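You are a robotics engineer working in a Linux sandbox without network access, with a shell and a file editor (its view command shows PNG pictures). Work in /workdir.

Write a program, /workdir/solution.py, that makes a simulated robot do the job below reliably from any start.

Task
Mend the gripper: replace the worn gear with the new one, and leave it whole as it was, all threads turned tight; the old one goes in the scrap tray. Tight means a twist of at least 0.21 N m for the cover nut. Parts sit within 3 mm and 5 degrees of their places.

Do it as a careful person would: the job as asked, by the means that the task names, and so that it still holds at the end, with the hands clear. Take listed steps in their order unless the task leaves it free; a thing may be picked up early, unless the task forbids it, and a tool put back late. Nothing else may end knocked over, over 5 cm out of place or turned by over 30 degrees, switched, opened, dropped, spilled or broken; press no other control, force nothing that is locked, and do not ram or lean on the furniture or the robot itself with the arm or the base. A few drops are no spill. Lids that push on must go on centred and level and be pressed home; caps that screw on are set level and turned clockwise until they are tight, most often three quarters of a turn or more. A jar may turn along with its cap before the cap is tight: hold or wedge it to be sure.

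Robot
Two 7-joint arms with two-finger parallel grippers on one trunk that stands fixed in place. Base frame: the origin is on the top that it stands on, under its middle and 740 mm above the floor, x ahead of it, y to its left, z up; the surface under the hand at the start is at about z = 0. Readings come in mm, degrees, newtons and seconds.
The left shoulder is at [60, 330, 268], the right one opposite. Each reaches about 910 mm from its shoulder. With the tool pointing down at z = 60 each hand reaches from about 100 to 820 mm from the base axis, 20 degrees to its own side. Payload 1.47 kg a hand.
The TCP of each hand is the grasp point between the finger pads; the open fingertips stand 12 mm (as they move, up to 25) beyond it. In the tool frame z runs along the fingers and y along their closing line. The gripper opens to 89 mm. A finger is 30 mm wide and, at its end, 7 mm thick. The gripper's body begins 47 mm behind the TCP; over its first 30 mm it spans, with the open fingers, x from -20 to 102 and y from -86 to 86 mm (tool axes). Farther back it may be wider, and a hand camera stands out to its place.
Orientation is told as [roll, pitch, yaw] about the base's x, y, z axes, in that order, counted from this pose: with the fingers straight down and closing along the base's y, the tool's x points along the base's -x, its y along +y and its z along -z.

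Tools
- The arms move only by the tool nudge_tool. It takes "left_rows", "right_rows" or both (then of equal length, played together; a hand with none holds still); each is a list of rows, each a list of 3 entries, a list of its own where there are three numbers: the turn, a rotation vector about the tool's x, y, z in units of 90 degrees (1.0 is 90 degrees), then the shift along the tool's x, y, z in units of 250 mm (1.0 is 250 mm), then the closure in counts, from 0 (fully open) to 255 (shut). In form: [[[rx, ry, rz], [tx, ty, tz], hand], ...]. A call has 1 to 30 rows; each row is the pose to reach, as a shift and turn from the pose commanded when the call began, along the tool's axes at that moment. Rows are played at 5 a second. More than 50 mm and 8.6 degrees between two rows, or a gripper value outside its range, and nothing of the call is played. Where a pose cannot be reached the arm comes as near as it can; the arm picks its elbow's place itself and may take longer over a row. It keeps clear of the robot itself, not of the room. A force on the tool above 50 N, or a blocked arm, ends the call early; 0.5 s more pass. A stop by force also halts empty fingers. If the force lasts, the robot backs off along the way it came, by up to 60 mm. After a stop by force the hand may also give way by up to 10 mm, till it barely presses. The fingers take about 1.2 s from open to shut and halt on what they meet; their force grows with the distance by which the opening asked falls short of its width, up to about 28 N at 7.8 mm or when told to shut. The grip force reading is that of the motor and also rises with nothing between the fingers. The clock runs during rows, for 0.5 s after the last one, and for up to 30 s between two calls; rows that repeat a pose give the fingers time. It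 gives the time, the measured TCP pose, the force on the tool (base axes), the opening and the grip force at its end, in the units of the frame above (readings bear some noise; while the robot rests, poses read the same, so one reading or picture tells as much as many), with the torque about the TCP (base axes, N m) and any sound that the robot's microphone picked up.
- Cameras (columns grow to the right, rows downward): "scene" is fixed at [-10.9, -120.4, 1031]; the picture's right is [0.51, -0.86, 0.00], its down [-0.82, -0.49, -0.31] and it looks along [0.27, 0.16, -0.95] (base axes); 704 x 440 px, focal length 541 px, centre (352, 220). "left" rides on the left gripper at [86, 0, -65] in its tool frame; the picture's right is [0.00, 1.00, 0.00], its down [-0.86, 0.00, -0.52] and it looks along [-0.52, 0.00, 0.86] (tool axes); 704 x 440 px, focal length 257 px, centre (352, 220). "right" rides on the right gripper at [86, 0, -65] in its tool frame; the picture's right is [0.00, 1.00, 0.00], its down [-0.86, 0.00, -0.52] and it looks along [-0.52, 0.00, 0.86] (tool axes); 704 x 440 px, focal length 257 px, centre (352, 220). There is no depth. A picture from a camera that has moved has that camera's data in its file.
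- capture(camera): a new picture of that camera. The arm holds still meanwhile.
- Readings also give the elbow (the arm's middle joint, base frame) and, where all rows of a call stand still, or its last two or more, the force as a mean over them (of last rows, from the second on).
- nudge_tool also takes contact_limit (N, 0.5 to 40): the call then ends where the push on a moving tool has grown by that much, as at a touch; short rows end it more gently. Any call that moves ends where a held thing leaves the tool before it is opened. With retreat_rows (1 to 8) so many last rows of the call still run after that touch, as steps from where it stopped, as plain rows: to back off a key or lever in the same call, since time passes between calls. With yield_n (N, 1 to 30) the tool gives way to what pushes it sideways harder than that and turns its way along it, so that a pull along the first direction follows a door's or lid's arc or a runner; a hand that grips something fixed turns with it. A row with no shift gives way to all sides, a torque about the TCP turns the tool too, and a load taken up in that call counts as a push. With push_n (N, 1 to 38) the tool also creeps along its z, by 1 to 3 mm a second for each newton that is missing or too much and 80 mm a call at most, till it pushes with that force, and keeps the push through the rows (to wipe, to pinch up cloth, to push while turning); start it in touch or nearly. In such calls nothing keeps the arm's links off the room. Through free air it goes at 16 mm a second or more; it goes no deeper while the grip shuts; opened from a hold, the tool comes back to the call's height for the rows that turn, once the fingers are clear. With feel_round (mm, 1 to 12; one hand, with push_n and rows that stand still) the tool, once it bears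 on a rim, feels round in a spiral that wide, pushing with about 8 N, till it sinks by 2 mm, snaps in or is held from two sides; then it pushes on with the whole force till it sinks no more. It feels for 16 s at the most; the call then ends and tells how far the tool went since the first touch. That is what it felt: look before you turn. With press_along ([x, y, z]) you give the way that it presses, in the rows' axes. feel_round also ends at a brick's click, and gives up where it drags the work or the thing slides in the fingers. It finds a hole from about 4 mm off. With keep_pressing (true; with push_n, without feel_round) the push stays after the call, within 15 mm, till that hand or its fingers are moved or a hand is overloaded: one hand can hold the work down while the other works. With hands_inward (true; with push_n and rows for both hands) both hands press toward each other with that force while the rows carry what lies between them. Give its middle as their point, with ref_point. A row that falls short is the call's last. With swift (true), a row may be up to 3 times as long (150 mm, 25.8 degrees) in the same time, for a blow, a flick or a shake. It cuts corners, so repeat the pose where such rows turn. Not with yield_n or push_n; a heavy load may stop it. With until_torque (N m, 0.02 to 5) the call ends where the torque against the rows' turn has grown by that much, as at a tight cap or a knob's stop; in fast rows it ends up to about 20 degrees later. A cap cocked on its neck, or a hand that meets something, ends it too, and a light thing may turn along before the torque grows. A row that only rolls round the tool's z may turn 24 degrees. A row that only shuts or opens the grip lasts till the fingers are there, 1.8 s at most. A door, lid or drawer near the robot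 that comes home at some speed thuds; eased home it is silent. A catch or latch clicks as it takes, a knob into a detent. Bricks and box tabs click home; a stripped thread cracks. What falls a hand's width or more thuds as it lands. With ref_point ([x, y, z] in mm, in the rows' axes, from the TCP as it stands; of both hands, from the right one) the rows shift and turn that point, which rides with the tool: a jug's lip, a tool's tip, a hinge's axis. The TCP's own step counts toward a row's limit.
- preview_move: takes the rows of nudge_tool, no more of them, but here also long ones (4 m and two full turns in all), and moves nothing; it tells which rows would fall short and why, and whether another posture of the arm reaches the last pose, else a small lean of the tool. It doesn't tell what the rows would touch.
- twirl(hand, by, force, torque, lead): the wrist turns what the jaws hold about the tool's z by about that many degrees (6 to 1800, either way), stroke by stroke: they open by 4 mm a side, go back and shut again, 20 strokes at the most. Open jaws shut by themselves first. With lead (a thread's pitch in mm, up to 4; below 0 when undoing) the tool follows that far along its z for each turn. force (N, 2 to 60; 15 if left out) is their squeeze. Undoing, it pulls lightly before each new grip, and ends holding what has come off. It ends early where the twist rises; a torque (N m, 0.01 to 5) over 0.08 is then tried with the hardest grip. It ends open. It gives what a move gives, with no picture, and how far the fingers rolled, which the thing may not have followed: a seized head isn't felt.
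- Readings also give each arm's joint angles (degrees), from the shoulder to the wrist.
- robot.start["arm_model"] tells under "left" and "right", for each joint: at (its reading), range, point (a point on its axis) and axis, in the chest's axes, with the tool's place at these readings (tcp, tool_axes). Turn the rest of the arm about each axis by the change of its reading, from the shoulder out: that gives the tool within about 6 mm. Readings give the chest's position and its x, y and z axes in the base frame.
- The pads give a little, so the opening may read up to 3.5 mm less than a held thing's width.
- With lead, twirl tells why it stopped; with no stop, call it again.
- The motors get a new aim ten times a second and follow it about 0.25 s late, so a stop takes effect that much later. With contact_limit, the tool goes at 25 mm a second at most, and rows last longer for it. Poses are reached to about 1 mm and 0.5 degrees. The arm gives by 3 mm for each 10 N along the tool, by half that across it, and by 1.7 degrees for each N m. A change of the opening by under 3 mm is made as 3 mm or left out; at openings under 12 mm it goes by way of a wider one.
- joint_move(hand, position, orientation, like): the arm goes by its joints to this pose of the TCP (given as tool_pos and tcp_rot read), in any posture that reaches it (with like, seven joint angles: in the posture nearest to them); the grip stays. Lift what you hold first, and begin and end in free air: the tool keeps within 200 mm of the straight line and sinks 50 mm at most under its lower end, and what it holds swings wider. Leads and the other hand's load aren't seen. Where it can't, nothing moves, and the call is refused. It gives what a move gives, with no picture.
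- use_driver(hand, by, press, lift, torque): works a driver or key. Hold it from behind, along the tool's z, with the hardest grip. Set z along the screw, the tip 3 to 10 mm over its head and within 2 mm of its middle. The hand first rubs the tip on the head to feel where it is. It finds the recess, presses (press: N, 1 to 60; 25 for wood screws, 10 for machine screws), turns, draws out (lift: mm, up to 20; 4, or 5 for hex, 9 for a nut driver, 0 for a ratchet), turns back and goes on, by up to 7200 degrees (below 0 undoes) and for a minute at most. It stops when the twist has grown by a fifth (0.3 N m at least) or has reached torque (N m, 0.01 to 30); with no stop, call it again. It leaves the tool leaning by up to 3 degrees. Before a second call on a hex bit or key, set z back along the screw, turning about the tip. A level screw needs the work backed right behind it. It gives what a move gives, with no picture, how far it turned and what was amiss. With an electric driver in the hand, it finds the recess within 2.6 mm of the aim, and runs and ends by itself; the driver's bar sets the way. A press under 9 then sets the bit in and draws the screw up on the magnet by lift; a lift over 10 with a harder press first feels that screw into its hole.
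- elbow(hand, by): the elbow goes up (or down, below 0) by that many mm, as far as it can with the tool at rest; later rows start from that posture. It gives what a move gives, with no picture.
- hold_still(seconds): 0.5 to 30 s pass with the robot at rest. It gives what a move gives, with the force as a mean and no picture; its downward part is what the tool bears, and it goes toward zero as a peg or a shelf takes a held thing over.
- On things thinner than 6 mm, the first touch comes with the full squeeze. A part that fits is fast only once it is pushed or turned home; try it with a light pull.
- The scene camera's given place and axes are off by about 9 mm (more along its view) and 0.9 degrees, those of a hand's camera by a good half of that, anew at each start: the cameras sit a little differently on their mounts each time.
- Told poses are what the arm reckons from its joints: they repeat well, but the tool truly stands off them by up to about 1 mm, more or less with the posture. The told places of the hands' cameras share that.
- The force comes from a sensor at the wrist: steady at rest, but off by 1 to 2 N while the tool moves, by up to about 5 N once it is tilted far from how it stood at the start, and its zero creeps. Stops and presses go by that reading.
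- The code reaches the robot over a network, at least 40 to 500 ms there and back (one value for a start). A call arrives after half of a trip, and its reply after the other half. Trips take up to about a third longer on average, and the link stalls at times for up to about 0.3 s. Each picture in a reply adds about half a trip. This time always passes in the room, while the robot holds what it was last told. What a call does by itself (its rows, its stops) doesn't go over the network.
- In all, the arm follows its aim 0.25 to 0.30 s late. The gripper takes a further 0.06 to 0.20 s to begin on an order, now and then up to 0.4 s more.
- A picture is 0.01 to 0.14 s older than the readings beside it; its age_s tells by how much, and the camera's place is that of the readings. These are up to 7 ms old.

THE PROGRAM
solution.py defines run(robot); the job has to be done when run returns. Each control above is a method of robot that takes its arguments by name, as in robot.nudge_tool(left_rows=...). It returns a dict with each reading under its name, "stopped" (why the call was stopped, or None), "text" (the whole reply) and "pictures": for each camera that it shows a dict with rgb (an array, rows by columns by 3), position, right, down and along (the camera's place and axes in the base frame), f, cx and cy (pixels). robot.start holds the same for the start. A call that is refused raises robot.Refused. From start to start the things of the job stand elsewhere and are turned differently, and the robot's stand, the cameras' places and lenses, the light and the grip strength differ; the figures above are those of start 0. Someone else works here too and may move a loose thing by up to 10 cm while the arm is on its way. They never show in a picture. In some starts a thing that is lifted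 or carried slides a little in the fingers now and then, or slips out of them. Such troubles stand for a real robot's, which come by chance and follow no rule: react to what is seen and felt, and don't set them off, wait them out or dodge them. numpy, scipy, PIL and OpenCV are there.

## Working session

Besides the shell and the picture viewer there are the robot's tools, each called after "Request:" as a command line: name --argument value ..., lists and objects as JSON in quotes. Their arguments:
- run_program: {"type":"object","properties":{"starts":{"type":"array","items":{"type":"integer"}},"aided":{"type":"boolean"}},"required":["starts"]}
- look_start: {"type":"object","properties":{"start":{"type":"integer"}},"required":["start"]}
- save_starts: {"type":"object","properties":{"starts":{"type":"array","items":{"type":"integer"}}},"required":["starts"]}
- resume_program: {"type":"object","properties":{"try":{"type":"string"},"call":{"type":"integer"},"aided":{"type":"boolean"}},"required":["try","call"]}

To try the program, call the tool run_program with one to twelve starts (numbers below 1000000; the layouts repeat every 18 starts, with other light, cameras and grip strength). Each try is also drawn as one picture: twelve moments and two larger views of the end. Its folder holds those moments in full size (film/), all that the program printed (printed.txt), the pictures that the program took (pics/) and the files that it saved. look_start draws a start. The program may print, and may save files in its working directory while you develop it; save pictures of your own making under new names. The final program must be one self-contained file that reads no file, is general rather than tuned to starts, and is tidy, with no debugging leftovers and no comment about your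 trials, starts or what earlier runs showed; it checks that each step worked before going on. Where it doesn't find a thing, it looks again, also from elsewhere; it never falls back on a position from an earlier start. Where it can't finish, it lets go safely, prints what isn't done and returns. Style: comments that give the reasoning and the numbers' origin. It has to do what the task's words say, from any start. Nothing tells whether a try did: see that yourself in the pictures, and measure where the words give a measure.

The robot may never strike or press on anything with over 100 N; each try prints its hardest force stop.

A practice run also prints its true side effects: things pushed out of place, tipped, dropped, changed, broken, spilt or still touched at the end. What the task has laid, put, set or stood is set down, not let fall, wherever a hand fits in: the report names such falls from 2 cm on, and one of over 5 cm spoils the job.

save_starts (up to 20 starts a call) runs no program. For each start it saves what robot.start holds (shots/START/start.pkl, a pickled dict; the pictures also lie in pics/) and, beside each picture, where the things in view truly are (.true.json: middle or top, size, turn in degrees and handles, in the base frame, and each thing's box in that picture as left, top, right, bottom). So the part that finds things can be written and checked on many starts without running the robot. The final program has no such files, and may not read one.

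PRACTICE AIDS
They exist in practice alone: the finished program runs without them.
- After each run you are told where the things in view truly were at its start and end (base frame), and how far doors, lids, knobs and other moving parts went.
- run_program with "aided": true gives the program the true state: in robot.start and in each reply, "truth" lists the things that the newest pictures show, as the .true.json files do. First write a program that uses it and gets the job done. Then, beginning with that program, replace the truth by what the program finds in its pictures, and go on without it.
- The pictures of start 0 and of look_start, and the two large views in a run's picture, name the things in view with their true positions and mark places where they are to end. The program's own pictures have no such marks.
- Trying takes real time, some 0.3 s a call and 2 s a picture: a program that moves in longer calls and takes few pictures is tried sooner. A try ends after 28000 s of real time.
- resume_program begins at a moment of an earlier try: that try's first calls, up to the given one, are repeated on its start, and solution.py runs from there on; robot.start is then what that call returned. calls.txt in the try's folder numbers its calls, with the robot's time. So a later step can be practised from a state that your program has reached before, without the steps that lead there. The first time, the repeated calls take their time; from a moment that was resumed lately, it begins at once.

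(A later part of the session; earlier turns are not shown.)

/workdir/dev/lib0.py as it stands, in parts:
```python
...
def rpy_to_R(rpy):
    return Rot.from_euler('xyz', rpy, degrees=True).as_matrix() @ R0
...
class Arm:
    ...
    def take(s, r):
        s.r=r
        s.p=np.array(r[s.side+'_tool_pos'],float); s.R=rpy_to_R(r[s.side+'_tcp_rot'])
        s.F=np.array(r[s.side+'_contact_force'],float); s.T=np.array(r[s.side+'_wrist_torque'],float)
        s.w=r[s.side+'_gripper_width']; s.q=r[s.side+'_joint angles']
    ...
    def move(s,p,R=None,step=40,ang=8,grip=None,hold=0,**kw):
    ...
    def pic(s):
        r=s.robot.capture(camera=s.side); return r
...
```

View /tmp/b.png

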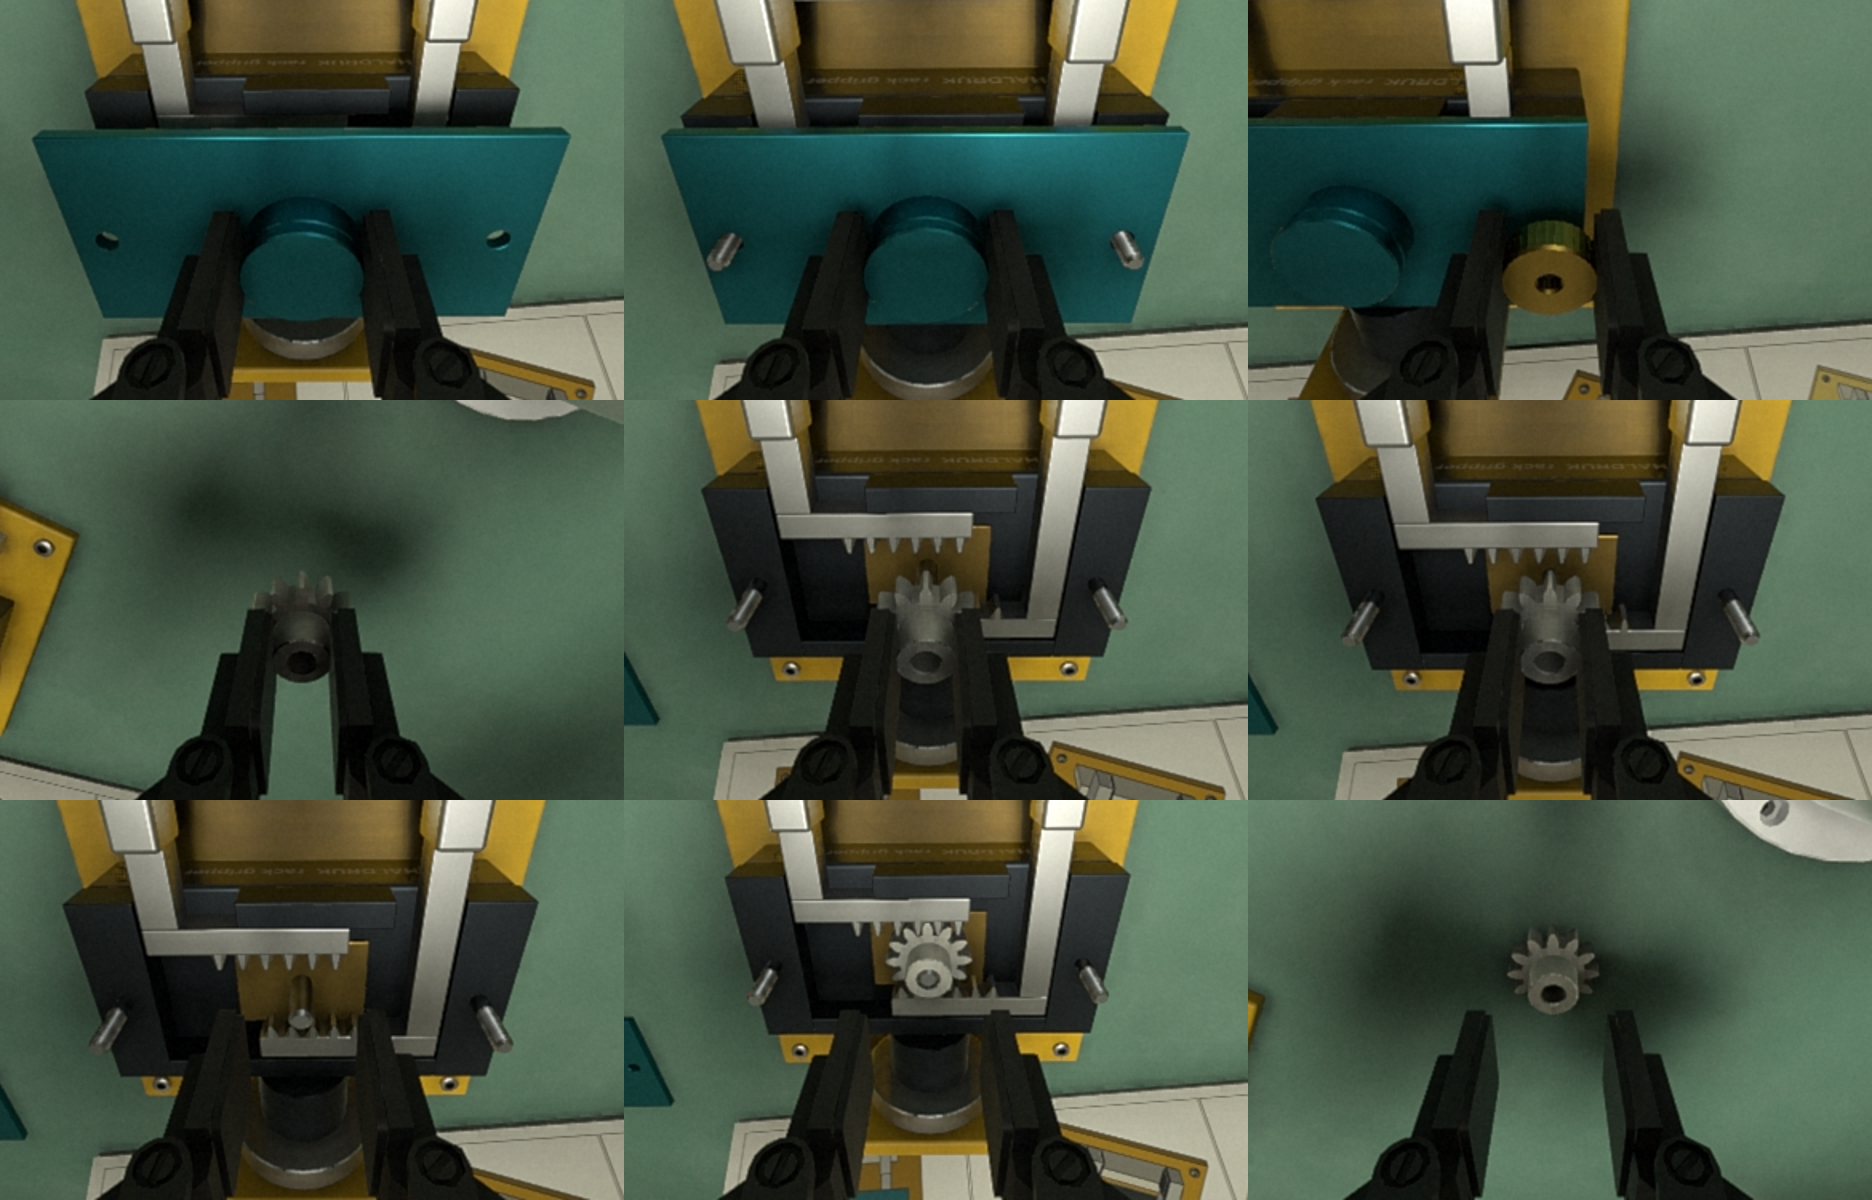

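```bash
cd /workdir; cat > /tmp/t.py <<'EOF'
import pickle,numpy as np,sys
sys.path.insert(0,'dev')
from lib0 import *
np.set_printoptions(precision=4,suppress=True,linewidth=200)
for s in (0,1,2,7,13):
    d=pickle.load(open(f'shots/{s}/start.pkl','rb'))
    for side in ('left','right'):
        c=d['pictures'][side]; R=rpy_to_R(d[side+'_tcp_rot']); p=np.array(d[side+'_tool_pos'])
        print(s,side,R.T@(c['position']-p),R.T@c['right'],R.T@c['along'],c['f'],c['cx'],c['cy'],d[side+'_tcp_rot'])
print(c.keys(),repr(c['position']),repr(c['along']),c['rgb'].dtype)
EOF
python3 /tmp/t.py
python3 -c "
from PIL import Image
W=Image.new('RGB',(704*3,440*3))
for k,i in enumerate([1,3,4,7,9,11,12,13,16]):
    W.paste(Image.open(f'/workdir/shots/{i}/pics/000_'+('left' if k%2 else 'right')+'.png'),(704*(k%3),440*(k//3)))
W.resize((1584,990)).save('/tmp/m0.png')
"
```

```text
0 left [ 86.   -1.2 -64.9] [ 0.0014  1.     -0.0009] [-0.5176  0.0015  0.8556] 256.6 352.0 220.0 [0.0, 0.0, 0.0]
0 right [ 86.1977  -0.8009 -63.5   ] [ 0.0018  1.     -0.0015] [-0.5183  0.0022  0.8553] 256.6 352.0 220.0 [0.0, 0.0, -0.2]
1 left [ 86.6866  -0.8    -65.0514] [-0.0005  1.     -0.0019] [-0.5162  0.0014  0.8565] 256.6 352.0 220.0 [0.0, -0.1, 0.0]
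1 right [ 86.8  -0.4 -63.9] [-0.0015  1.     -0.0012] [-0.5173  0.0003  0.8557] 256.6 352.0 220.0 [0.0, 0.0, 0.0]
2 left [ 85.4   0.1 -65. ] [-0.0006  1.      0.001 ] [-0.5174 -0.0011  0.8558] 256.6 352.0 220.0 [0.0, 0.0, 0.0]
2 right [ 85.7  -0.3 -63.8] [-0.0004  1.      0.0002] [-0.5166 -0.0004  0.8562] 256.6 352.0 220.0 [0.0, 0.0, 0.0]
7 left [ 87.1     -0.2138 -65.1997] [-0.0013  1.     -0.0001] [-0.5167 -0.0006  0.8562] 256.6 352.0 220.0 [-0.1, 0.0, 0.0]
7 right [ 86.9   0.1 -64. ] [-0.0017  1.      0.0004] [-0.5174 -0.0012  0.8558] 256.6 352.0 220.0 [0.0, 0.0, 0.0]
13 left [ 87.1866  -0.4    -65.0523] [-0.0011  1.     -0.0017] [-0.5164  0.0008  0.8563] 256.6 352.0 220.0 [0.0, -0.1, 0.0]
13 right [ 87.1  -0.2 -63.9] [-0.0006  1.     -0.0004] [-0.5168  0.      0.8561] 256.6 352.0 220.0 [0.0, 0.0, 0.0]
dict_keys(['position', 'right', 'down', 'along', 'f', 'cx', 'cy', 'age_s', 'rgb']) array([422.6,  13.2, 373.4]) array([ 0.5168,  0.    , -0.8561]) uint8
```

View /tmp/m0.png

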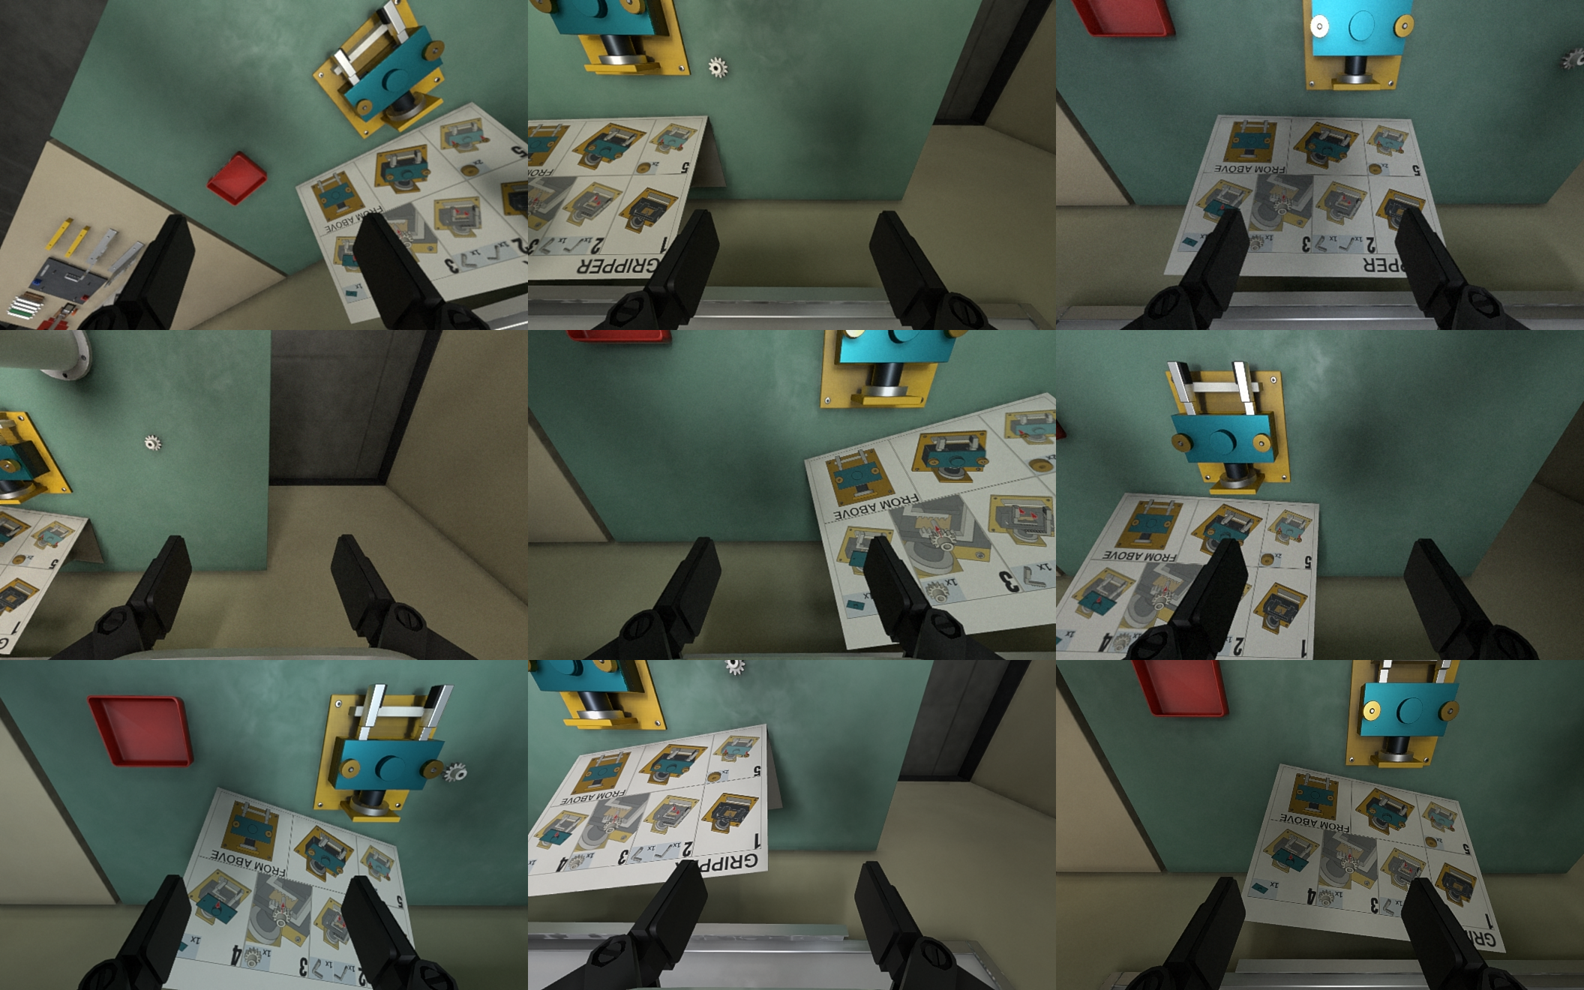

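```bash
cd /workdir; cat dev/lib0.py > solution.py; cat >> solution.py <<'EOF'
def run(robot):
    L=Arm(robot,'left'); A=Arm(robot,'right')
    T={t['name']:t for t in robot.start['truth']}
    c=np.array(T['gripper cover']['centre']); yaw=T['gripper cover']['yaw']+90
    for H,y in ((L,420),(A,-300)):
        H.move([H.p[0],H.p[1],380],rpy_to_R([0,0,0])); H.move([300,y,380])
    rec=[]
    def shot(H,tag):
        r=H.pic(); H.take(r); pic=r['pictures'][H.side]
        rec.append(dict(tag=tag,side=H.side,pic=pic,p=H.p,R=H.R,w=H.w,q=H.q,truth=r['truth']))
        print(H.side,tag,H.p,(H.R.T@(pic['position']-H.p)).round(2),(H.R.T@pic['along']).round(4),(H.R.T@pic['right']).round(4),H.q[6],H.q[3])
    for H,yaws,y in ((A,(0,-45,-90,-135,-180,30),-300),(L,(0,45,90,135,180,-20),420)):
        H.move([c[0],c[1],220],rpy_to_R([0,0,yaw])); shot(H,'high')
        H.move([c[0],c[1],130]); shot(H,'y0')
        for a in yaws[1:5]:
            H.move([c[0],c[1],130],rpy_to_R([0,0,yaw+a])); shot(H,'y%d'%a)
        H.move([c[0],c[1],130],rpy_to_R([0,0,yaw+yaws[2]]))
        H.move([c[0],c[1],100],rpy_to_R([0,0,yaw+yaws[2]])); shot(H,'low90')
        H.move([c[0],c[1],100],rpy_to_R([0,0,yaw])); shot(H,'low')
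        for s in (-62,62):
            H.move([c[0]-s*math.sin(math.radians(yaw)),c[1]+s*math.cos(math.radians(yaw)),110]); shot(H,'nut%d'%s)
        H.move([c[0],c[1],220]); H.move([300,y,380],rpy_to_R([0,0,0]))
    pickle.dump(rec,open('rec.pkl','wb'))
EOF
```

```text
(no output)
```

Request:
run_program --starts '[0,4,1]' --aided true

```text
start 0: the program crashed; ended at 11 s after 6 calls; force stops 0; side effects: none; picture: runs/008_start0/film.png
truly, at the start (base frame, mm): short jaw middle [316.0, 102.0, 46.0], turned -90.0 degrees; long jaw middle [337.0, 137.0, 46.0], turned -90.0 degrees; new gear middle [202.0, 304.0, 11.0], turned -178.0 degrees; gripper cover middle [375.0, 120.0, 60.0], turned -90.0 degrees; cover nut middle [375.0, 182.0, 63.0], turned -90.0 degrees; cover nut middle [375.0, 58.0, 63.0], turned -90.0 degrees; grip scrap top [335.0, -260.0, 4.0], turned -90.0 degrees; gripper leaflet middle [608.0, 202.0, 133.0], turned -84.0 degrees; scrap tray middle [335.0, -260.0, 15.0], turned -90.0 degrees
truly, at the end (base frame, mm): short jaw middle [316.0, 102.0, 46.0], turned -90.0 degrees; long jaw middle [337.0, 137.0, 46.0], turned -90.0 degrees; new gear middle [202.0, 304.0, 11.0], turned -178.0 degrees; gripper cover middle [375.0, 120.0, 60.0], turned -90.0 degrees; cover nut middle [375.0, 182.0, 63.0], turned -90.0 degrees; cover nut middle [375.0, 58.0, 63.0], turned -90.0 degrees; grip scrap top [335.0, -260.0, 4.0], turned -90.0 degrees; gripper leaflet middle [608.0, 202.0, 133.0], turned -84.0 degrees; scrap tray middle [335.0, -260.0, 15.0], turned -90.0 degrees
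Traceback (most recent call last):
  File "solution.py", line 79, in run
    H.move([c[0],c[1],220],rpy_to_R([0,0,yaw])); shot(H,'high')
                                                 ~~~~^^^^^^^^^^
  File "solution.py", line 75, in shot
    r=H.pic(); H.take(r); pic=r['pictures'][H.side]
               ~~~~~~^^^
  File "solution.py", line 15, in take
    s.p=np.array(r[s.side+'_tool_pos'],float); s.R=rpy_to_R(r[s.side+'_tcp_rot'])
                 ~^^^^^^^^^^^^^^^^^^^^
KeyError: 'right_tool_pos'

start 4: the program crashed; ended at 11 s after 6 calls; force stops 0; side effects: none; picture: runs/008_start4/film.png
truly, at the start (base frame, mm): short jaw middle [216.0, 102.0, 46.0], turned -90.0 degrees; long jaw middle [237.0, 137.0, 46.0], turned -90.0 degrees; new gear middle [322.0, 532.0, 11.0], turned -122.0 degrees; gripper cover middle [275.0, 120.0, 60.0], turned -90.0 degrees; cover nut middle [275.0, 182.0, 63.0], turned -90.0 degrees; cover nut middle [275.0, 58.0, 63.0], turned -90.0 degrees; grip scrap top [235.0, -260.0, 4.0], turned -90.0 degrees; gripper leaflet middle [527.0, 45.0, 133.0], turned -92.0 degrees
truly, at the end (base frame, mm): short jaw middle [216.0, 102.0, 46.0], turned -90.0 degrees; long jaw middle [237.0, 137.0, 46.0], turned -90.0 degrees; new gear middle [322.0, 532.0, 11.0], turned -122.0 degrees; gripper cover middle [275.0, 120.0, 60.0], turned -90.0 degrees; cover nut middle [275.0, 182.0, 63.0], turned -90.0 degrees; cover nut middle [275.0, 58.0, 63.0], turned -90.0 degrees; grip scrap top [235.0, -260.0, 4.0], turned -90.0 degrees; gripper leaflet middle [527.0, 45.0, 133.0], turned -92.0 degrees; scrap tray middle [235.0, -260.0, 15.0], turned -90.0 degrees
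Traceback (most recent call last):
  File "solution.py", line 79, in run
    H.move([c[0],c[1],220],rpy_to_R([0,0,yaw])); shot(H,'high')
                                                 ~~~~^^^^^^^^^^
  File "solution.py", line 75, in shot
    r=H.pic(); H.take(r); pic=r['pictures'][H.side]
               ~~~~~~^^^
  File "solution.py", line 15, in take
    s.p=np.array(r[s.side+'_tool_pos'],float); s.R=rpy_to_R(r[s.side+'_tcp_rot'])
                 ~^^^^^^^^^^^^^^^^^^^^
KeyError: 'right_tool_pos'

start 1: the program crashed; ended at 9 s after 6 calls; force stops 0; side effects: none; picture: runs/008_start1/film.png
truly, at the start (base frame, mm): short jaw middle [292.0, -128.0, 46.0], turned -45.0 degrees; long jaw middle [282.0, -89.0, 46.0], turned -45.0 degrees; new gear middle [153.0, 227.0, 11.0], turned 8.0 degrees; gripper cover middle [322.0, -74.0, 60.0], turned -45.0 degrees; cover nut middle [278.0, -30.0, 63.0], turned -45.0 degrees; cover nut middle [366.0, -118.0, 63.0], turned -45.0 degrees; grip scrap top [562.0, -371.0, 4.0], turned -45.0 degrees; gripper leaflet middle [566.0, 13.0, 133.0], turned -58.0 degrees; scrap tray middle [562.0, -371.0, 15.0], turned -45.0 degrees
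truly, at the end (base frame, mm): short jaw middle [292.0, -128.0, 46.0], turned -45.0 degrees; long jaw middle [282.0, -89.0, 46.0], turned -45.0 degrees; new gear middle [153.0, 227.0, 11.0], turned 8.0 degrees; gripper cover middle [322.0, -74.0, 60.0], turned -45.0 degrees; cover nut middle [278.0, -30.0, 63.0], turned -45.0 degrees; cover nut middle [366.0, -118.0, 63.0], turned -45.0 degrees; grip scrap top [562.0, -371.0, 4.0], turned -45.0 degrees; gripper leaflet middle [566.0, 13.0, 133.0], turned -58.0 degrees; scrap tray middle [562.0, -371.0, 15.0], turned -45.0 degrees
Traceback (most recent call last):
  File "solution.py", line 79, in run
    H.move([c[0],c[1],220],rpy_to_R([0,0,yaw])); shot(H,'high')
                                                 ~~~~^^^^^^^^^^
  File "solution.py", line 75, in shot
    r=H.pic(); H.take(r); pic=r['pictures'][H.side]
               ~~~~~~^^^
  File "solution.py", line 15, in take
    s.p=np.array(r[s.side+'_tool_pos'],float); s.R=rpy_to_R(r[s.side+'_tcp_rot'])
                 ~^^^^^^^^^^^^^^^^^^^^
KeyError: 'right_tool_pos'
```

```bash
cd /workdir; sed -i "s/r=H.pic(); H.take(r); pic=/H.take(robot.hold_still(seconds=0.5)); r=H.pic(); pic=/" solution.py
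```

```text
(no output)
```

Request:
run_program --starts '[0,4,1]' --aided true

```text
start 0: the program ran to its end; ended at 87 s after 70 calls; force stops 0; side effects: none; picture: runs/009_start0/film.png
truly, at the start (base frame, mm): short jaw middle [316.0, 102.0, 46.0], turned -90.0 degrees; long jaw middle [337.0, 137.0, 46.0], turned -90.0 degrees; new gear middle [202.0, 304.0, 11.0], turned -178.0 degrees; gripper cover middle [375.0, 120.0, 60.0], turned -90.0 degrees; cover nut middle [375.0, 182.0, 63.0], turned -90.0 degrees; cover nut middle [375.0, 58.0, 63.0], turned -90.0 degrees; grip scrap top [335.0, -260.0, 4.0], turned -90.0 degrees; gripper leaflet middle [608.0, 202.0, 133.0], turned -84.0 degrees; scrap tray middle [335.0, -260.0, 15.0], turned -90.0 degrees
truly, at the end (base frame, mm): short jaw middle [316.0, 102.0, 46.0], turned -90.0 degrees; long jaw middle [337.0, 137.0, 46.0], turned -90.0 degrees; new gear middle [202.0, 304.0, 11.0], turned -178.0 degrees; gripper cover middle [375.0, 120.0, 60.0], turned -90.0 degrees; cover nut middle [375.0, 182.0, 63.0], turned -90.0 degrees; cover nut middle [375.0, 58.0, 63.0], turned -90.0 degrees; grip scrap top [335.0, -260.0, 4.0], turned -90.0 degrees; scrap tray middle [335.0, -260.0, 15.0], turned -90.0 degrees
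right high [375.1 119.6 220.7] [ 86.2  -1.  -63.8] [-0.518   0.0024  0.8554] [ 0.0019  1.     -0.0016] -123.5 98.7
right y0 [375.2 120.4 130.5] [ 86.4  -0.9 -63.7] [-0.5181  0.0023  0.8553] [ 0.002   1.     -0.0015] -122.6 106.3
right y-45 [375.5 120.5 130.1] [ 85.6   -0.76 -63.55] [-0.517   0.0015  0.8559] [ 1.8000e-03  1.0001e+00 -7.0000e-04] -80.5 106.2
right y-90 [375.1 120.5 131. ] [ 85.42  -0.11 -63.4 ] [-0.517   0.0012  0.856 ] [ 1.8e-03  1.0e+00 -3.0e-04] -37.0 106.3
right y-135 [375.5 120.1 130.5] [ 85.63   0.64 -63.6 ] [-0.5153  0.      0.857 ] [1.6e-03 1.0e+00 9.0e-04] 5.6 106.3
right y-180 [375.1 119.2 130.1] [ 86.5    0.63 -64.  ] [-5.158e-01  4.000e-04  8.566e-01] [1.8e-03 1.0e+00 5.0e-04] 48.7 106.5
right low90 [375.5 119.7  99.8] [ 85.41  -0.14 -63.75] [-0.5161  0.0018  0.8565] [ 0.0019  1.     -0.001 ] -37.2 108.1
right low [374.8 120.6 100. ] [ 86.2  -0.8 -63.7] [-0.517   0.0017  0.856 ] [ 2.e-03  1.e+00 -7.e-04] -121.9 107.7
right nut-62 [375.1  58.2 109.6] [ 86.3  -0.7 -63.8] [-0.517   0.0017  0.8559] [ 1.8e-03  1.0e+00 -8.0e-04] -127.0 119.5
right nut62 [375.1 181.7 109.7] [ 86.4  -0.7 -63.9] [-0.5171  0.0018  0.856 ] [ 2.1e-03  1.0e+00 -7.0e-04] -118.4 92.8
left high [374.5 120.2 219.6] [ 86.1  -0.8 -65.3] [-0.5176  0.0011  0.8556] [ 1.3e-03  1.0e+00 -4.0e-04] -133.8 135.4
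left y0 [374.9 120.1 129.9] [ 86.1  -0.9 -65.1] [-0.5177  0.0009  0.8555] [ 9.e-04  1.e+00 -6.e-04] -137.6 144.0
left y45 [375.1 120.  129.9] [ 86.84  -0.69 -65.3 ] [-0.5185  0.0009  0.8552] [ 1.2e-03  1.0e+00 -2.0e-04] -93.6 144.0
left y90 [375.3 120.1 129.8] [ 87.5   -0.35 -65.2 ] [-0.5177  0.0009  0.8555] [2.1e-03 1.0e+00 2.0e-04] -50.5 144.0
left y135 [375.5 120.  130. ] [ 87.4    0.68 -65.  ] [-0.5168 -0.0011  0.8562] [0.001  1.     0.0017] -6.9 144.1
left y180 [375.  120.  129.7] [ 86.5    1.31 -65.3 ] [-5.159e-01 -6.000e-04  8.567e-01] [0.0013 1.     0.0013] 38.0 144.2
left low90 [375.2 119.9 100. ] [ 87.1   -0.41 -65.1 ] [-5.176e-01  4.000e-04  8.557e-01] [ 8.e-04  1.e+00 -0.e+00] -52.7 146.0
left low [375.3 120.2  99.7] [ 86.4   -0.96 -65.  ] [-5.180e-01  8.000e-04  8.554e-01] [ 1.1e-03  1.0e+00 -3.0e-04] -141.3 146.1
left nut-62 [374.8  57.8 109.3] [ 86.2   -1.06 -65.2 ] [-5.178e-01  5.000e-04  8.556e-01] [ 0.001  1.    -0.   ] -139.5 138.0
left nut62 [375.4 181.6 109.6] [ 86.3   -0.86 -65.  ] [-0.5178  0.0009  0.8555] [ 1.3e-03  1.0e+00 -2.0e-04] -141.9 150.9

start 4: the program ran to its end; ended at 88 s after 70 calls; force stops 0; side effects: none; picture: runs/009_start4/film.png
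truly, at the start (base frame, mm): short jaw middle [216.0, 102.0, 46.0], turned -90.0 degrees; long jaw middle [237.0, 137.0, 46.0], turned -90.0 degrees; new gear middle [322.0, 532.0, 11.0], turned -122.0 degrees; gripper cover middle [275.0, 120.0, 60.0], turned -90.0 degrees; cover nut middle [275.0, 182.0, 63.0], turned -90.0 degrees; cover nut middle [275.0, 58.0, 63.0], turned -90.0 degrees; grip scrap top [235.0, -260.0, 4.0], turned -90.0 degrees; gripper leaflet middle [527.0, 45.0, 133.0], turned -92.0 degrees
truly, at the end (base frame, mm): short jaw middle [216.0, 102.0, 46.0], turned -90.0 degrees; long jaw middle [237.0, 137.0, 46.0], turned -90.0 degrees; new gear middle [322.0, 532.0, 11.0], turned -122.0 degrees; gripper cover middle [275.0, 120.0, 60.0], turned -90.0 degrees; cover nut middle [275.0, 182.0, 63.0], turned -90.0 degrees; cover nut middle [275.0, 58.0, 63.0], turned -90.0 degrees; grip scrap top [235.0, -260.0, 4.0], turned -90.0 degrees; scrap tray middle [235.0, -260.0, 15.0], turned -90.0 degrees
right high [275.  119.6 219.8] [ 86.6   -0.25 -64.1 ] [-5.179e-01 -8.000e-04  8.554e-01] [-2.e-04  1.e+00  8.e-04] -114.1 111.2
right y0 [275.6 119.3 130.2] [ 86.6   -0.45 -64.2 ] [-5.181e-01 -3.000e-04  8.553e-01] [2.e-04 1.e+00 4.e-04] -112.2 118.8
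right y-45 [275.4 120.5 130. ] [ 85.99  -0.7  -63.6 ] [-5.176e-01 -6.000e-04  8.557e-01] [1.e-04 1.e+00 8.e-04] -67.9 118.6
right y-90 [275.7 119.9 129.7] [ 85.8   -0.11 -63.9 ] [-5.167e-01 -6.000e-04  8.561e-01] [-6.e-04  1.e+00  4.e-04] -24.0 118.7
right y-135 [275.2 119.6 130.2] [ 8.57e+01  6.00e-02 -6.39e+01] [-5.166e-01  4.000e-04  8.562e-01] [-0.e+00  1.e+00 -6.e-04] 20.3 118.9
right y-180 [275.  119.9 129.8] [ 86.2    0.72 -63.9 ] [-5.175e-01 -1.000e-04  8.557e-01] [7.e-04 1.e+00 6.e-04] 64.6 118.6
right low90 [275.  119.8 100.3] [ 8.57e+01 -1.00e-02 -6.40e+01] [-5.179e-01 -4.000e-04  8.554e-01] [-4.e-04  1.e+00  2.e-04] -22.7 120.4
right low [274.6 119.6 100. ] [ 86.28  -0.46 -63.9 ] [-5.178e-01  1.000e-04  8.554e-01] [-5.e-04  1.e+00 -3.e-04] -109.8 120.4
right nut-62 [275.3  58.3 109.9] [ 86.48  -0.56 -63.9 ] [-5.177e-01 -1.000e-04  8.556e-01] [-5.e-04  1.e+00 -2.e-04] -116.6 132.1
right nut62 [274.9 181.8 109.8] [ 86.48  -0.46 -64.  ] [-0.5177  0.      0.8555] [-4.e-04  1.e+00 -2.e-04] -104.9 105.7
left high [274.4 120.  219.8] [ 86.7  -0.6 -65.1] [-5.167e-01 -8.000e-04  8.562e-01] [-9.e-04  1.e+00  5.e-04] 172.3 143.0
left y0 [274.2 120.3 130.2] [ 86.7  -0.9 -65.1] [-5.17e-01 -7.00e-04  8.56e-01] [-8.e-04  1.e+00  3.e-04] 173.0 152.4
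left y45 [274.2 120.3 130.2] [ 86.7  -0.9 -65.1] [-5.17e-01 -7.00e-04  8.56e-01] [-8.e-04  1.e+00  3.e-04] 173.0 152.4
left y90 [274.2 120.3 130.2] [ 86.7  -0.9 -65.1] [-5.17e-01 -7.00e-04  8.56e-01] [-8.e-04  1.e+00  3.e-04] 173.0 152.4
left y135 [274.2 120.3 130.2] [ 86.7  -0.9 -65.1] [-5.17e-01 -7.00e-04  8.56e-01] [-8.e-04  1.e+00  3.e-04] 173.0 152.4
left y180 [274.2 120.3 130.2] [ 86.7  -0.9 -65.1] [-5.17e-01 -7.00e-04  8.56e-01] [-9.e-04  1.e+00  3.e-04] 173.0 152.4
left low90 [274.6 120.8 100.1] [ 85.22  -0.2  -65.25] [-5.177e-01 -5.000e-04  8.557e-01] [-8.e-04  1.e+00  1.e-04] 88.9 155.6
left low [274.7 120.2 100. ] [ 86.07   0.8  -65.2 ] [-5.168e-01 -2.000e-04  8.561e-01] [-5.e-04  1.e+00 -1.e-04] 8.0 157.3
left nut-62 [274.3 182.2 109.9] [ 86.07   0.9  -65.4 ] [-5.168e-01 -3.000e-04  8.560e-01] [-8.e-04  1.e+00 -1.e-04] 0.2 164.0
left nut62 [274.2  58.2 109.6] [ 85.97   0.9  -65.2 ] [-5.169e-01 -2.000e-04  8.561e-01] [-6.e-04  1.e+00 -2.e-04] 15.4 148.1

start 1: the program ran to its end; ended at 84 s after 70 calls; force stops 0; side effects: none; picture: runs/009_start1/film.png
truly, at the start (base frame, mm): short jaw middle [292.0, -128.0, 46.0], turned -45.0 degrees; long jaw middle [282.0, -89.0, 46.0], turned -45.0 degrees; new gear middle [153.0, 227.0, 11.0], turned 8.0 degrees; gripper cover middle [322.0, -74.0, 60.0], turned -45.0 degrees; cover nut middle [278.0, -30.0, 63.0], turned -45.0 degrees; cover nut middle [366.0, -118.0, 63.0], turned -45.0 degrees; grip scrap top [562.0, -371.0, 4.0], turned -45.0 degrees; gripper leaflet middle [566.0, 13.0, 133.0], turned -58.0 degrees; scrap tray middle [562.0, -371.0, 15.0], turned -45.0 degrees
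truly, at the end (base frame, mm): short jaw middle [292.0, -128.0, 46.0], turned -45.0 degrees; long jaw middle [282.0, -89.0, 46.0], turned -45.0 degrees; new gear middle [153.0, 227.0, 11.0], turned 8.0 degrees; gripper cover middle [322.0, -74.0, 60.0], turned -45.0 degrees; cover nut middle [278.0, -30.0, 63.0], turned -45.0 degrees; cover nut middle [366.0, -118.0, 63.0], turned -45.0 degrees; grip scrap top [562.0, -371.0, 4.0], turned -45.0 degrees
86.94  -0.27 -63.85] [-5.179e-01  8.000e-04  8.554e-01] [-7.000e-04  9.999e-01 -1.200e-03] -155.2 136.1
right y0 [322.1 -74.9 130.6] [ 86.59  -0.2  -64.05] [-5.182e-01  5.000e-04  8.552e-01] [-9.0e-04  1.0e+00 -1.1e-03] -155.8 144.8
right y-45 [321.7 -74.5 129.9] [ 86.6   -0.26 -64.1 ] [-0.5166 -0.      0.8562] [-1.5e-03  1.0e+00 -9.0e-04] -117.1 145.6
right y-90 [322.1 -74.7 130. ] [ 86.13  -0.52 -64.  ] [-0.5161  0.0011  0.8566] [-5.0e-04  1.0e+00 -1.5e-03] -76.5 145.9
right y-135 [322.2 -74.5 129.9] [ 85.81  -0.31 -63.95] [-5.166e-01 -8.000e-04  8.562e-01] [-1.3e-03  1.0e+00  2.0e-04] -34.6 146.2
right y-180 [321.9 -74.3 129.9] [ 8.603e+01 -2.000e-02 -6.395e+01] [-0.5166 -0.0017  0.8561] [-2.2e-03  1.0e+00  7.0e-04] 7.7 146.4
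right low90 [322.6 -74.5  99.9] [ 86.41  -0.69 -64.2 ] [-0.5153  0.0013  0.857 ] [-4.0e-04  1.0e+00 -1.6e-03] -80.1 148.0
right low [322.4 -74.6 100. ] [ 8.695e+01  2.000e-02 -6.425e+01] [-5.187e-01  6.000e-04  8.550e-01] [-9.0e-04  1.0e+00 -1.2e-03] -160.7 147.3
right nut-62 [ 365.7 -118.4  110.2] [ 86.87   0.09 -63.95] [-5.184e-01  4.000e-04  8.552e-01] [-9.0e-04  1.0e+00 -1.2e-03] -166.6 145.2
right nut62 [277.9 -30.5 110.1] [ 86.69  -0.26 -64.1 ] [-0.5173  0.0009  0.8559] [-8.0e-04  1.0e+00 -1.5e-03] -154.1 146.2
left high [322.  -73.7 221. ] [ 87.33  -0.2  -65.3 ] [-5.175e-01  7.000e-04  8.557e-01] [-2.e-04  1.e+00 -1.e-03] -77.6 115.0
left y0 [322.  -73.6 130.5] [ 8.697e+01  1.000e-02 -6.490e+01] [-5.172e-01  5.000e-04  8.559e-01] [-3.e-04  1.e+00 -7.e-04] -76.9 122.8
left y45 [322.6 -74.3 130.1] [ 87.11   0.81 -64.95] [-5.183e-01 -7.000e-04  8.551e-01] [-1.4e-03  1.0e+00 -1.0e-04] -32.4 122.6
left y90 [322.7 -74.2 129.9] [ 86.45   1.31 -65.05] [-0.5181 -0.0012  0.8553] [-9.e-04  1.e+00  7.e-04] 12.0 122.7
left y135 [321.6 -74.4 130. ] [ 85.62   0.63 -64.95] [-0.5176 -0.0019  0.8557] [-2.0e-04  1.0e+00  2.1e-03] 56.7 122.9
left y180 [322.1 -74.3 129.8] [ 85.42   0.14 -64.9 ] [-0.516  -0.0013  0.8566] [-1.6e-03  1.0e+00  4.0e-04] 100.6 122.7
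left low90 [322.  -74.2  99.9] [ 86.52   0.76 -65.05] [-0.5182 -0.0021  0.8553] [-0.0014  1.      0.0018] 12.6 124.3
left low [321.7 -74.4 100.5] [ 8.69e+01 -7.00e-02 -6.48e+01] [-0.5184  0.0012  0.8551] [-8.0e-04  1.0e+00 -1.8e-03] -76.2 124.2
left nut-62 [ 365.4 -118.   110.1] [ 87.14   0.   -65.25] [-5.171e-01  8.000e-04  8.560e-01] [-0.0013  1.     -0.0017] -76.9 109.1
left nut62 [278.3 -30.3 110.1] [ 87.12   0.   -65.1 ] [-0.5185  0.001   0.8551] [-0.0011  1.     -0.0018] -75.9 136.8
```

```bash
cd /workdir; cat > dev/fit0.py <<'EOF'
import numpy as np, cv2, pickle, math
from scipy.spatial.transform import Rotation as Rot
from scipy.ndimage import map_coordinates
CAM_T=np.array([86.3,0,-64.5]); a=math.asin(0.517)
CAM_R=np.array([[0,1,0],[-math.cos(a),0,-math.sin(a)],[-math.sin(a),0,math.cos(a)]]).T
def rz(d): return Rot.from_euler('z',d,degrees=True).as_matrix()
def camera(s,m):
    return s['R']@CAM_R@Rot.from_rotvec(np.radians(m[3:6])).as_matrix(), s['p']+s['R']@(CAM_T+m[:3])
def project(s,m,X):
    C,c=camera(s,m); x=(X-c)@C; u=x[:,:2]/x[:,2:]
    f=s['pic']['f']
    if len(m)>6: f=f*(1+m[6]/100); u=u*(1+m[7]/100*(u**2).sum(1,keepdims=True))
    return u*f+[351.5,219.5]
def line(a,b,out,n,kind):
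    a,b=np.array(a,float),np.array(b,float); t=np.linspace(0.04,0.96,n)[:,None]
    return np.c_[a+(b-a)*t,np.tile((b-a)/np.linalg.norm(b-a),(n,1)),np.tile(out,(n,1)),np.full(n,kind)]
def rect(u0,u1,v0,v1,z,kind,n=(20,20)):
    return np.vstack([line([u0,v0,z],[u1,v0,z],[0,-1,0],n[0],kind),line([u0,v1,z],[u1,v1,z],[0,1,0],n[0],kind),line([u0,v0,z],[u0,v1,z],[-1,0,0],n[1],kind),line([u1,v0,z],[u1,v1,z],[1,0,0],n[1],kind)])
def circle(u,v,z,r,kind,n=24):
    t=np.arange(n)*2*np.pi/n; o=np.c_[np.cos(t),np.sin(t),0*t]
    return np.c_[[u,v,z]+r*o,-o[:,1],o[:,0],0*t,o,np.full(n,kind)]
def hidden(c,X,boxes):
    d=X-c; d[np.abs(d)<1e-9]=1e-9; h=np.zeros(len(X),bool)
    for lo,hi in boxes:
        t0=(np.array(lo)-c)/d; t1=(np.array(hi)-c)/d
        a=np.minimum(t0,t1).max(1); b=np.maximum(t0,t1).min(1)
        h|=(a<b)&(a<0.995)&(b>0)
    return h
def ext(w): return np.interp(w,[0,19,33,54,70,89],[25,25,24.5,21.9,18.5,12.1])
def fingers(w):
    e=ext(w); B=[]
    for s in (1,-1):
        for x,y0,y1,z0,z1 in ((17,w/2-1,w/2+10,e-25,e+1.5),(18,w/2-1,w/2+16,e-45,e-20),(20,min(w/2,35)-1,90,-70,e-38)):
            B.append(([-x,min(s*y0,s*y1),z0],[x,max(s*y0,s*y1),z1]))
    return B
W={1:np.array([-1,0,1.]),2:np.array([1,0,-1.])}
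def search(s,m,E,pose,boxes,rng):
    Ro,to=pose; X=E[:,:3]@Ro.T+to
    u=project(s,m,X); t=project(s,m,X+0.1*E[:,3:6]@Ro.T)-u; o=project(s,m,X+0.1*E[:,6:9]@Ro.T)-u
    n=np.c_[t[:,1],-t[:,0]]; n/=np.linalg.norm(n,axis=1)[:,None]; n*=np.sign((n*o).sum(1))[:,None]
    C,c=camera(s,m)
    ok=~hidden(Ro.T@(c-to),E[:,:3],boxes)&~hidden(CAM_T+m[:3],(X-s['p'])@s['R'],fingers(s['w']))&(u[:,0]>4)&(u[:,0]<700)&(u[:,1]>4)&(u[:,1]<425)
    k=np.arange(-rng-1,rng+1.01,0.25); tt=np.c_[-n[:,1],n[:,0]]
    if 'img' not in s: s['img']=cv2.GaussianBlur(s['pic']['rgb'].astype(np.float32),(0,0),0.6)
    pr=0
    for j in (-1,0,1):
        q=u[:,None]+k[None,:,None]*n[:,None]+j*tt[:,None]
        pr=pr+np.stack([map_coordinates(s['img'][...,ch],[q[...,1],q[...,0]],order=1,mode='nearest') for ch in range(3)],-1)/3
    g=pr[:,:-4]-pr[:,4:]; kk=k[2:-2]
    sc=np.linalg.norm(g,axis=2)
    for kind,w in W.items(): sc[E[:,9]==kind]=(g@w)[E[:,9]==kind]
    i=sc[:,1:-1].argmax(1)+1; r=np.arange(len(E)); a,b,c_=sc[r,i-1],sc[r,i],sc[r,i+1]
    ok&=(b>=a)&(b>=c_)&(b>4)
    d=kk[i]+0.25*0.5*(a-c_)/np.minimum(a-2*b+c_,-1e-6)
    return u+d[:,None]*n,n,ok,b
def solve(shots,x,unpack,prior,ranges=(14,8,4,2.5,2,2),verbose=False):
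    x=np.array(x,float); x0=x.copy()
    for rng in ranges:
        M=[search(s,*unpack(x,i),rng) for i,s in enumerate(shots)]
        def res(x):
            out=[]
            for i,(s,(u,n,ok,b)) in enumerate(zip(shots,M)):
                m,E,(Ro,to),_=unpack(x,i); out.append(((project(s,m,E[ok,:3]@Ro.T+to)-u[ok])*n[ok]).sum(1))
            return np.concatenate(out)
        r=res(x); J=np.stack([(res(x+1e-3*e)-r)/1e-3 for e in np.eye(len(x))],1); dx=0*x
        for it in range(8):
            e=r+J@dx; sg=max(0.25,rng/2*0.6**it if rng>3 else 0); w=1/(1+(e/sg)**2)
            dx=-np.linalg.solve(J.T@(w[:,None]*J)+np.diag(prior),J.T@(w*r)+prior*(x-x0))
        x=x+dx
    e=res(x)
    return x,e,M
def draw(s,m,E,pose,M=None,sc=2):
    im=cv2.resize(s['pic']['rgb'],None,fx=sc,fy=sc,interpolation=cv2.INTER_CUBIC); u=project(s,m,E[:,:3]@pose[0].T+pose[1])
    for i,p in enumerate(u):
        col=(255,0,255) if M is None or M[2][i] else (0,0,255)
        cv2.circle(im,tuple(((p+.5)*sc-.5).round().astype(int)),1,col,-1)
    return im
EOF
cat > /tmp/t.py <<'EOF'
import sys; sys.path.insert(0,'/workdir/dev')
from fit0 import *
from PIL import Image
np.set_printoptions(precision=2,suppress=True,linewidth=200)
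names='cu cv nr nv kr kz nz pu0 pu1 pv pz'.split()
d0=np.array([38,73,14,62,18,71,71,-100,100,82,8.])
def model(d):
    cu,cv,nr,nv,kr,kz,nz,pu0,pu1,pv,pz=d
    E=np.vstack([rect(-cu,cu,-cv,cv,55,1,(16,30)),circle(0,nv,nz,nr,2),circle(0,-nv,nz,nr,2),rect(pu0,pu1,-pv,pv,pz,2,(30,30))])
    B=[([-37,-72,8],[37,72,54]),([-14,48,55],[14,76,70]),([-14,-76,55],[14,-48,70]),([-18,-18,55],[18,18,71]),([-110,-55,36],[-38,-35,56]),([-110,35,36],[-38,55,56]),([-85,-60,8],[-68,60,36]),([70,-40,8],[95,40,85]),([38,-30,8],[75,30,70])]
    return E,B
for st,(x,y,yaw) in ((0,(375,120,0)),(4,(275,120,0)),(1,(322,-74,45))):
  rec=pickle.load(open(f'/workdir/runs/009_start{st}/rec.pkl','rb'))
  for side in ('right','left'):
    S=[r for r in rec if r['side']==side]
    def unpack(p,i):
        E,B=model(p[11:]); return p[3:11],E,(rz(p[2]),np.array([p[0],p[1],0])),B
    p0=np.r_[x,y,yaw,np.zeros(8),d0]; pr=np.r_[np.full(9,1e-3),1e5,1e5,1e5,1e5,1e5,1e5,1e5,1e5,1e5,1e-3,1e-3,1e-3,1e5]
    p,e,M=solve(S,p0,unpack,pr,(20,14,8,4))
    pr=np.r_[np.full(9,1e-3),1e5,1,np.full(11,1e-2)]
    p,e,M=solve(S,p,unpack,pr,(4,3,2,2))
    print(st,side,p[:3],'mount',p[3:11],'dims',p[11:],len(e),np.median(np.abs(e)).round(3))
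    if st==0 and side=='right':
        ims=[draw(S[i],*unpack(p,i)[:3],M[i])[0:760,250:1150] for i in (1,3,5,8)]
        Image.fromarray(np.vstack([np.hstack(ims[:2]),np.hstack(ims[2:])])).save('/tmp/a.png')
EOF
time python3 /tmp/t.py
```

```text
0 right [376.06 119.65  -0.08] mount [ 4.49  2.09 -5.15  0.61 -0.23  0.33  0.    0.04] dims [ 37.9   72.9   13.81  61.83  18.    71.    70.55 -94.78  99.8   89.78   7.98] 1689 0.234
0 left [375.24 119.68  -0.09] mount [-5.84 -0.66 -2.33  0.27 -0.09 -0.34  0.   -0.14] dims [ 37.75  72.79  13.78  61.79  18.    71.    70.38 -94.65  99.73  89.7    7.83] 1646 0.186
4 right [274.75 119.5   -0.09] mount [ 2.98 -0.96 -1.06 -0.8  -0.11  0.42 -0.   -0.04] dims [ 37.83  72.81  13.78  61.72  18.    71.    70.57 -94.74  99.76  89.75   7.95] 1686 0.232
4 left [275.05 120.02   0.09] mount [-2.93 -2.89 -4.99  0.45  0.29 -0.37 -0.   -0.08] dims [ 37.89  72.91  13.84  61.81  18.    71.    70.56 -95.03  99.92  89.99   7.71] 1638 0.184
1 right [322.65 -74.5   44.78] mount [-1.3  -4.64  5.08 -0.2  -0.19  0.75  0.    0.1 ] dims [ 38.01  73.2   13.82  62.01  18.    71.    70.66 -95.14 100.13  90.06   8.01] 1638 0.232
1 left [322.39 -74.18  45.02] mount [-1.59 -4.88 -7.41  0.33  0.24 -0.3  -0.    0.18] dims [ 37.97  72.86  13.81  61.84  18.    71.    70.6  -94.9   99.74  89.77   8.01] 1653 0.226
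real	0m12.656s
user	0m12.317s
sys	0m0.339s
```

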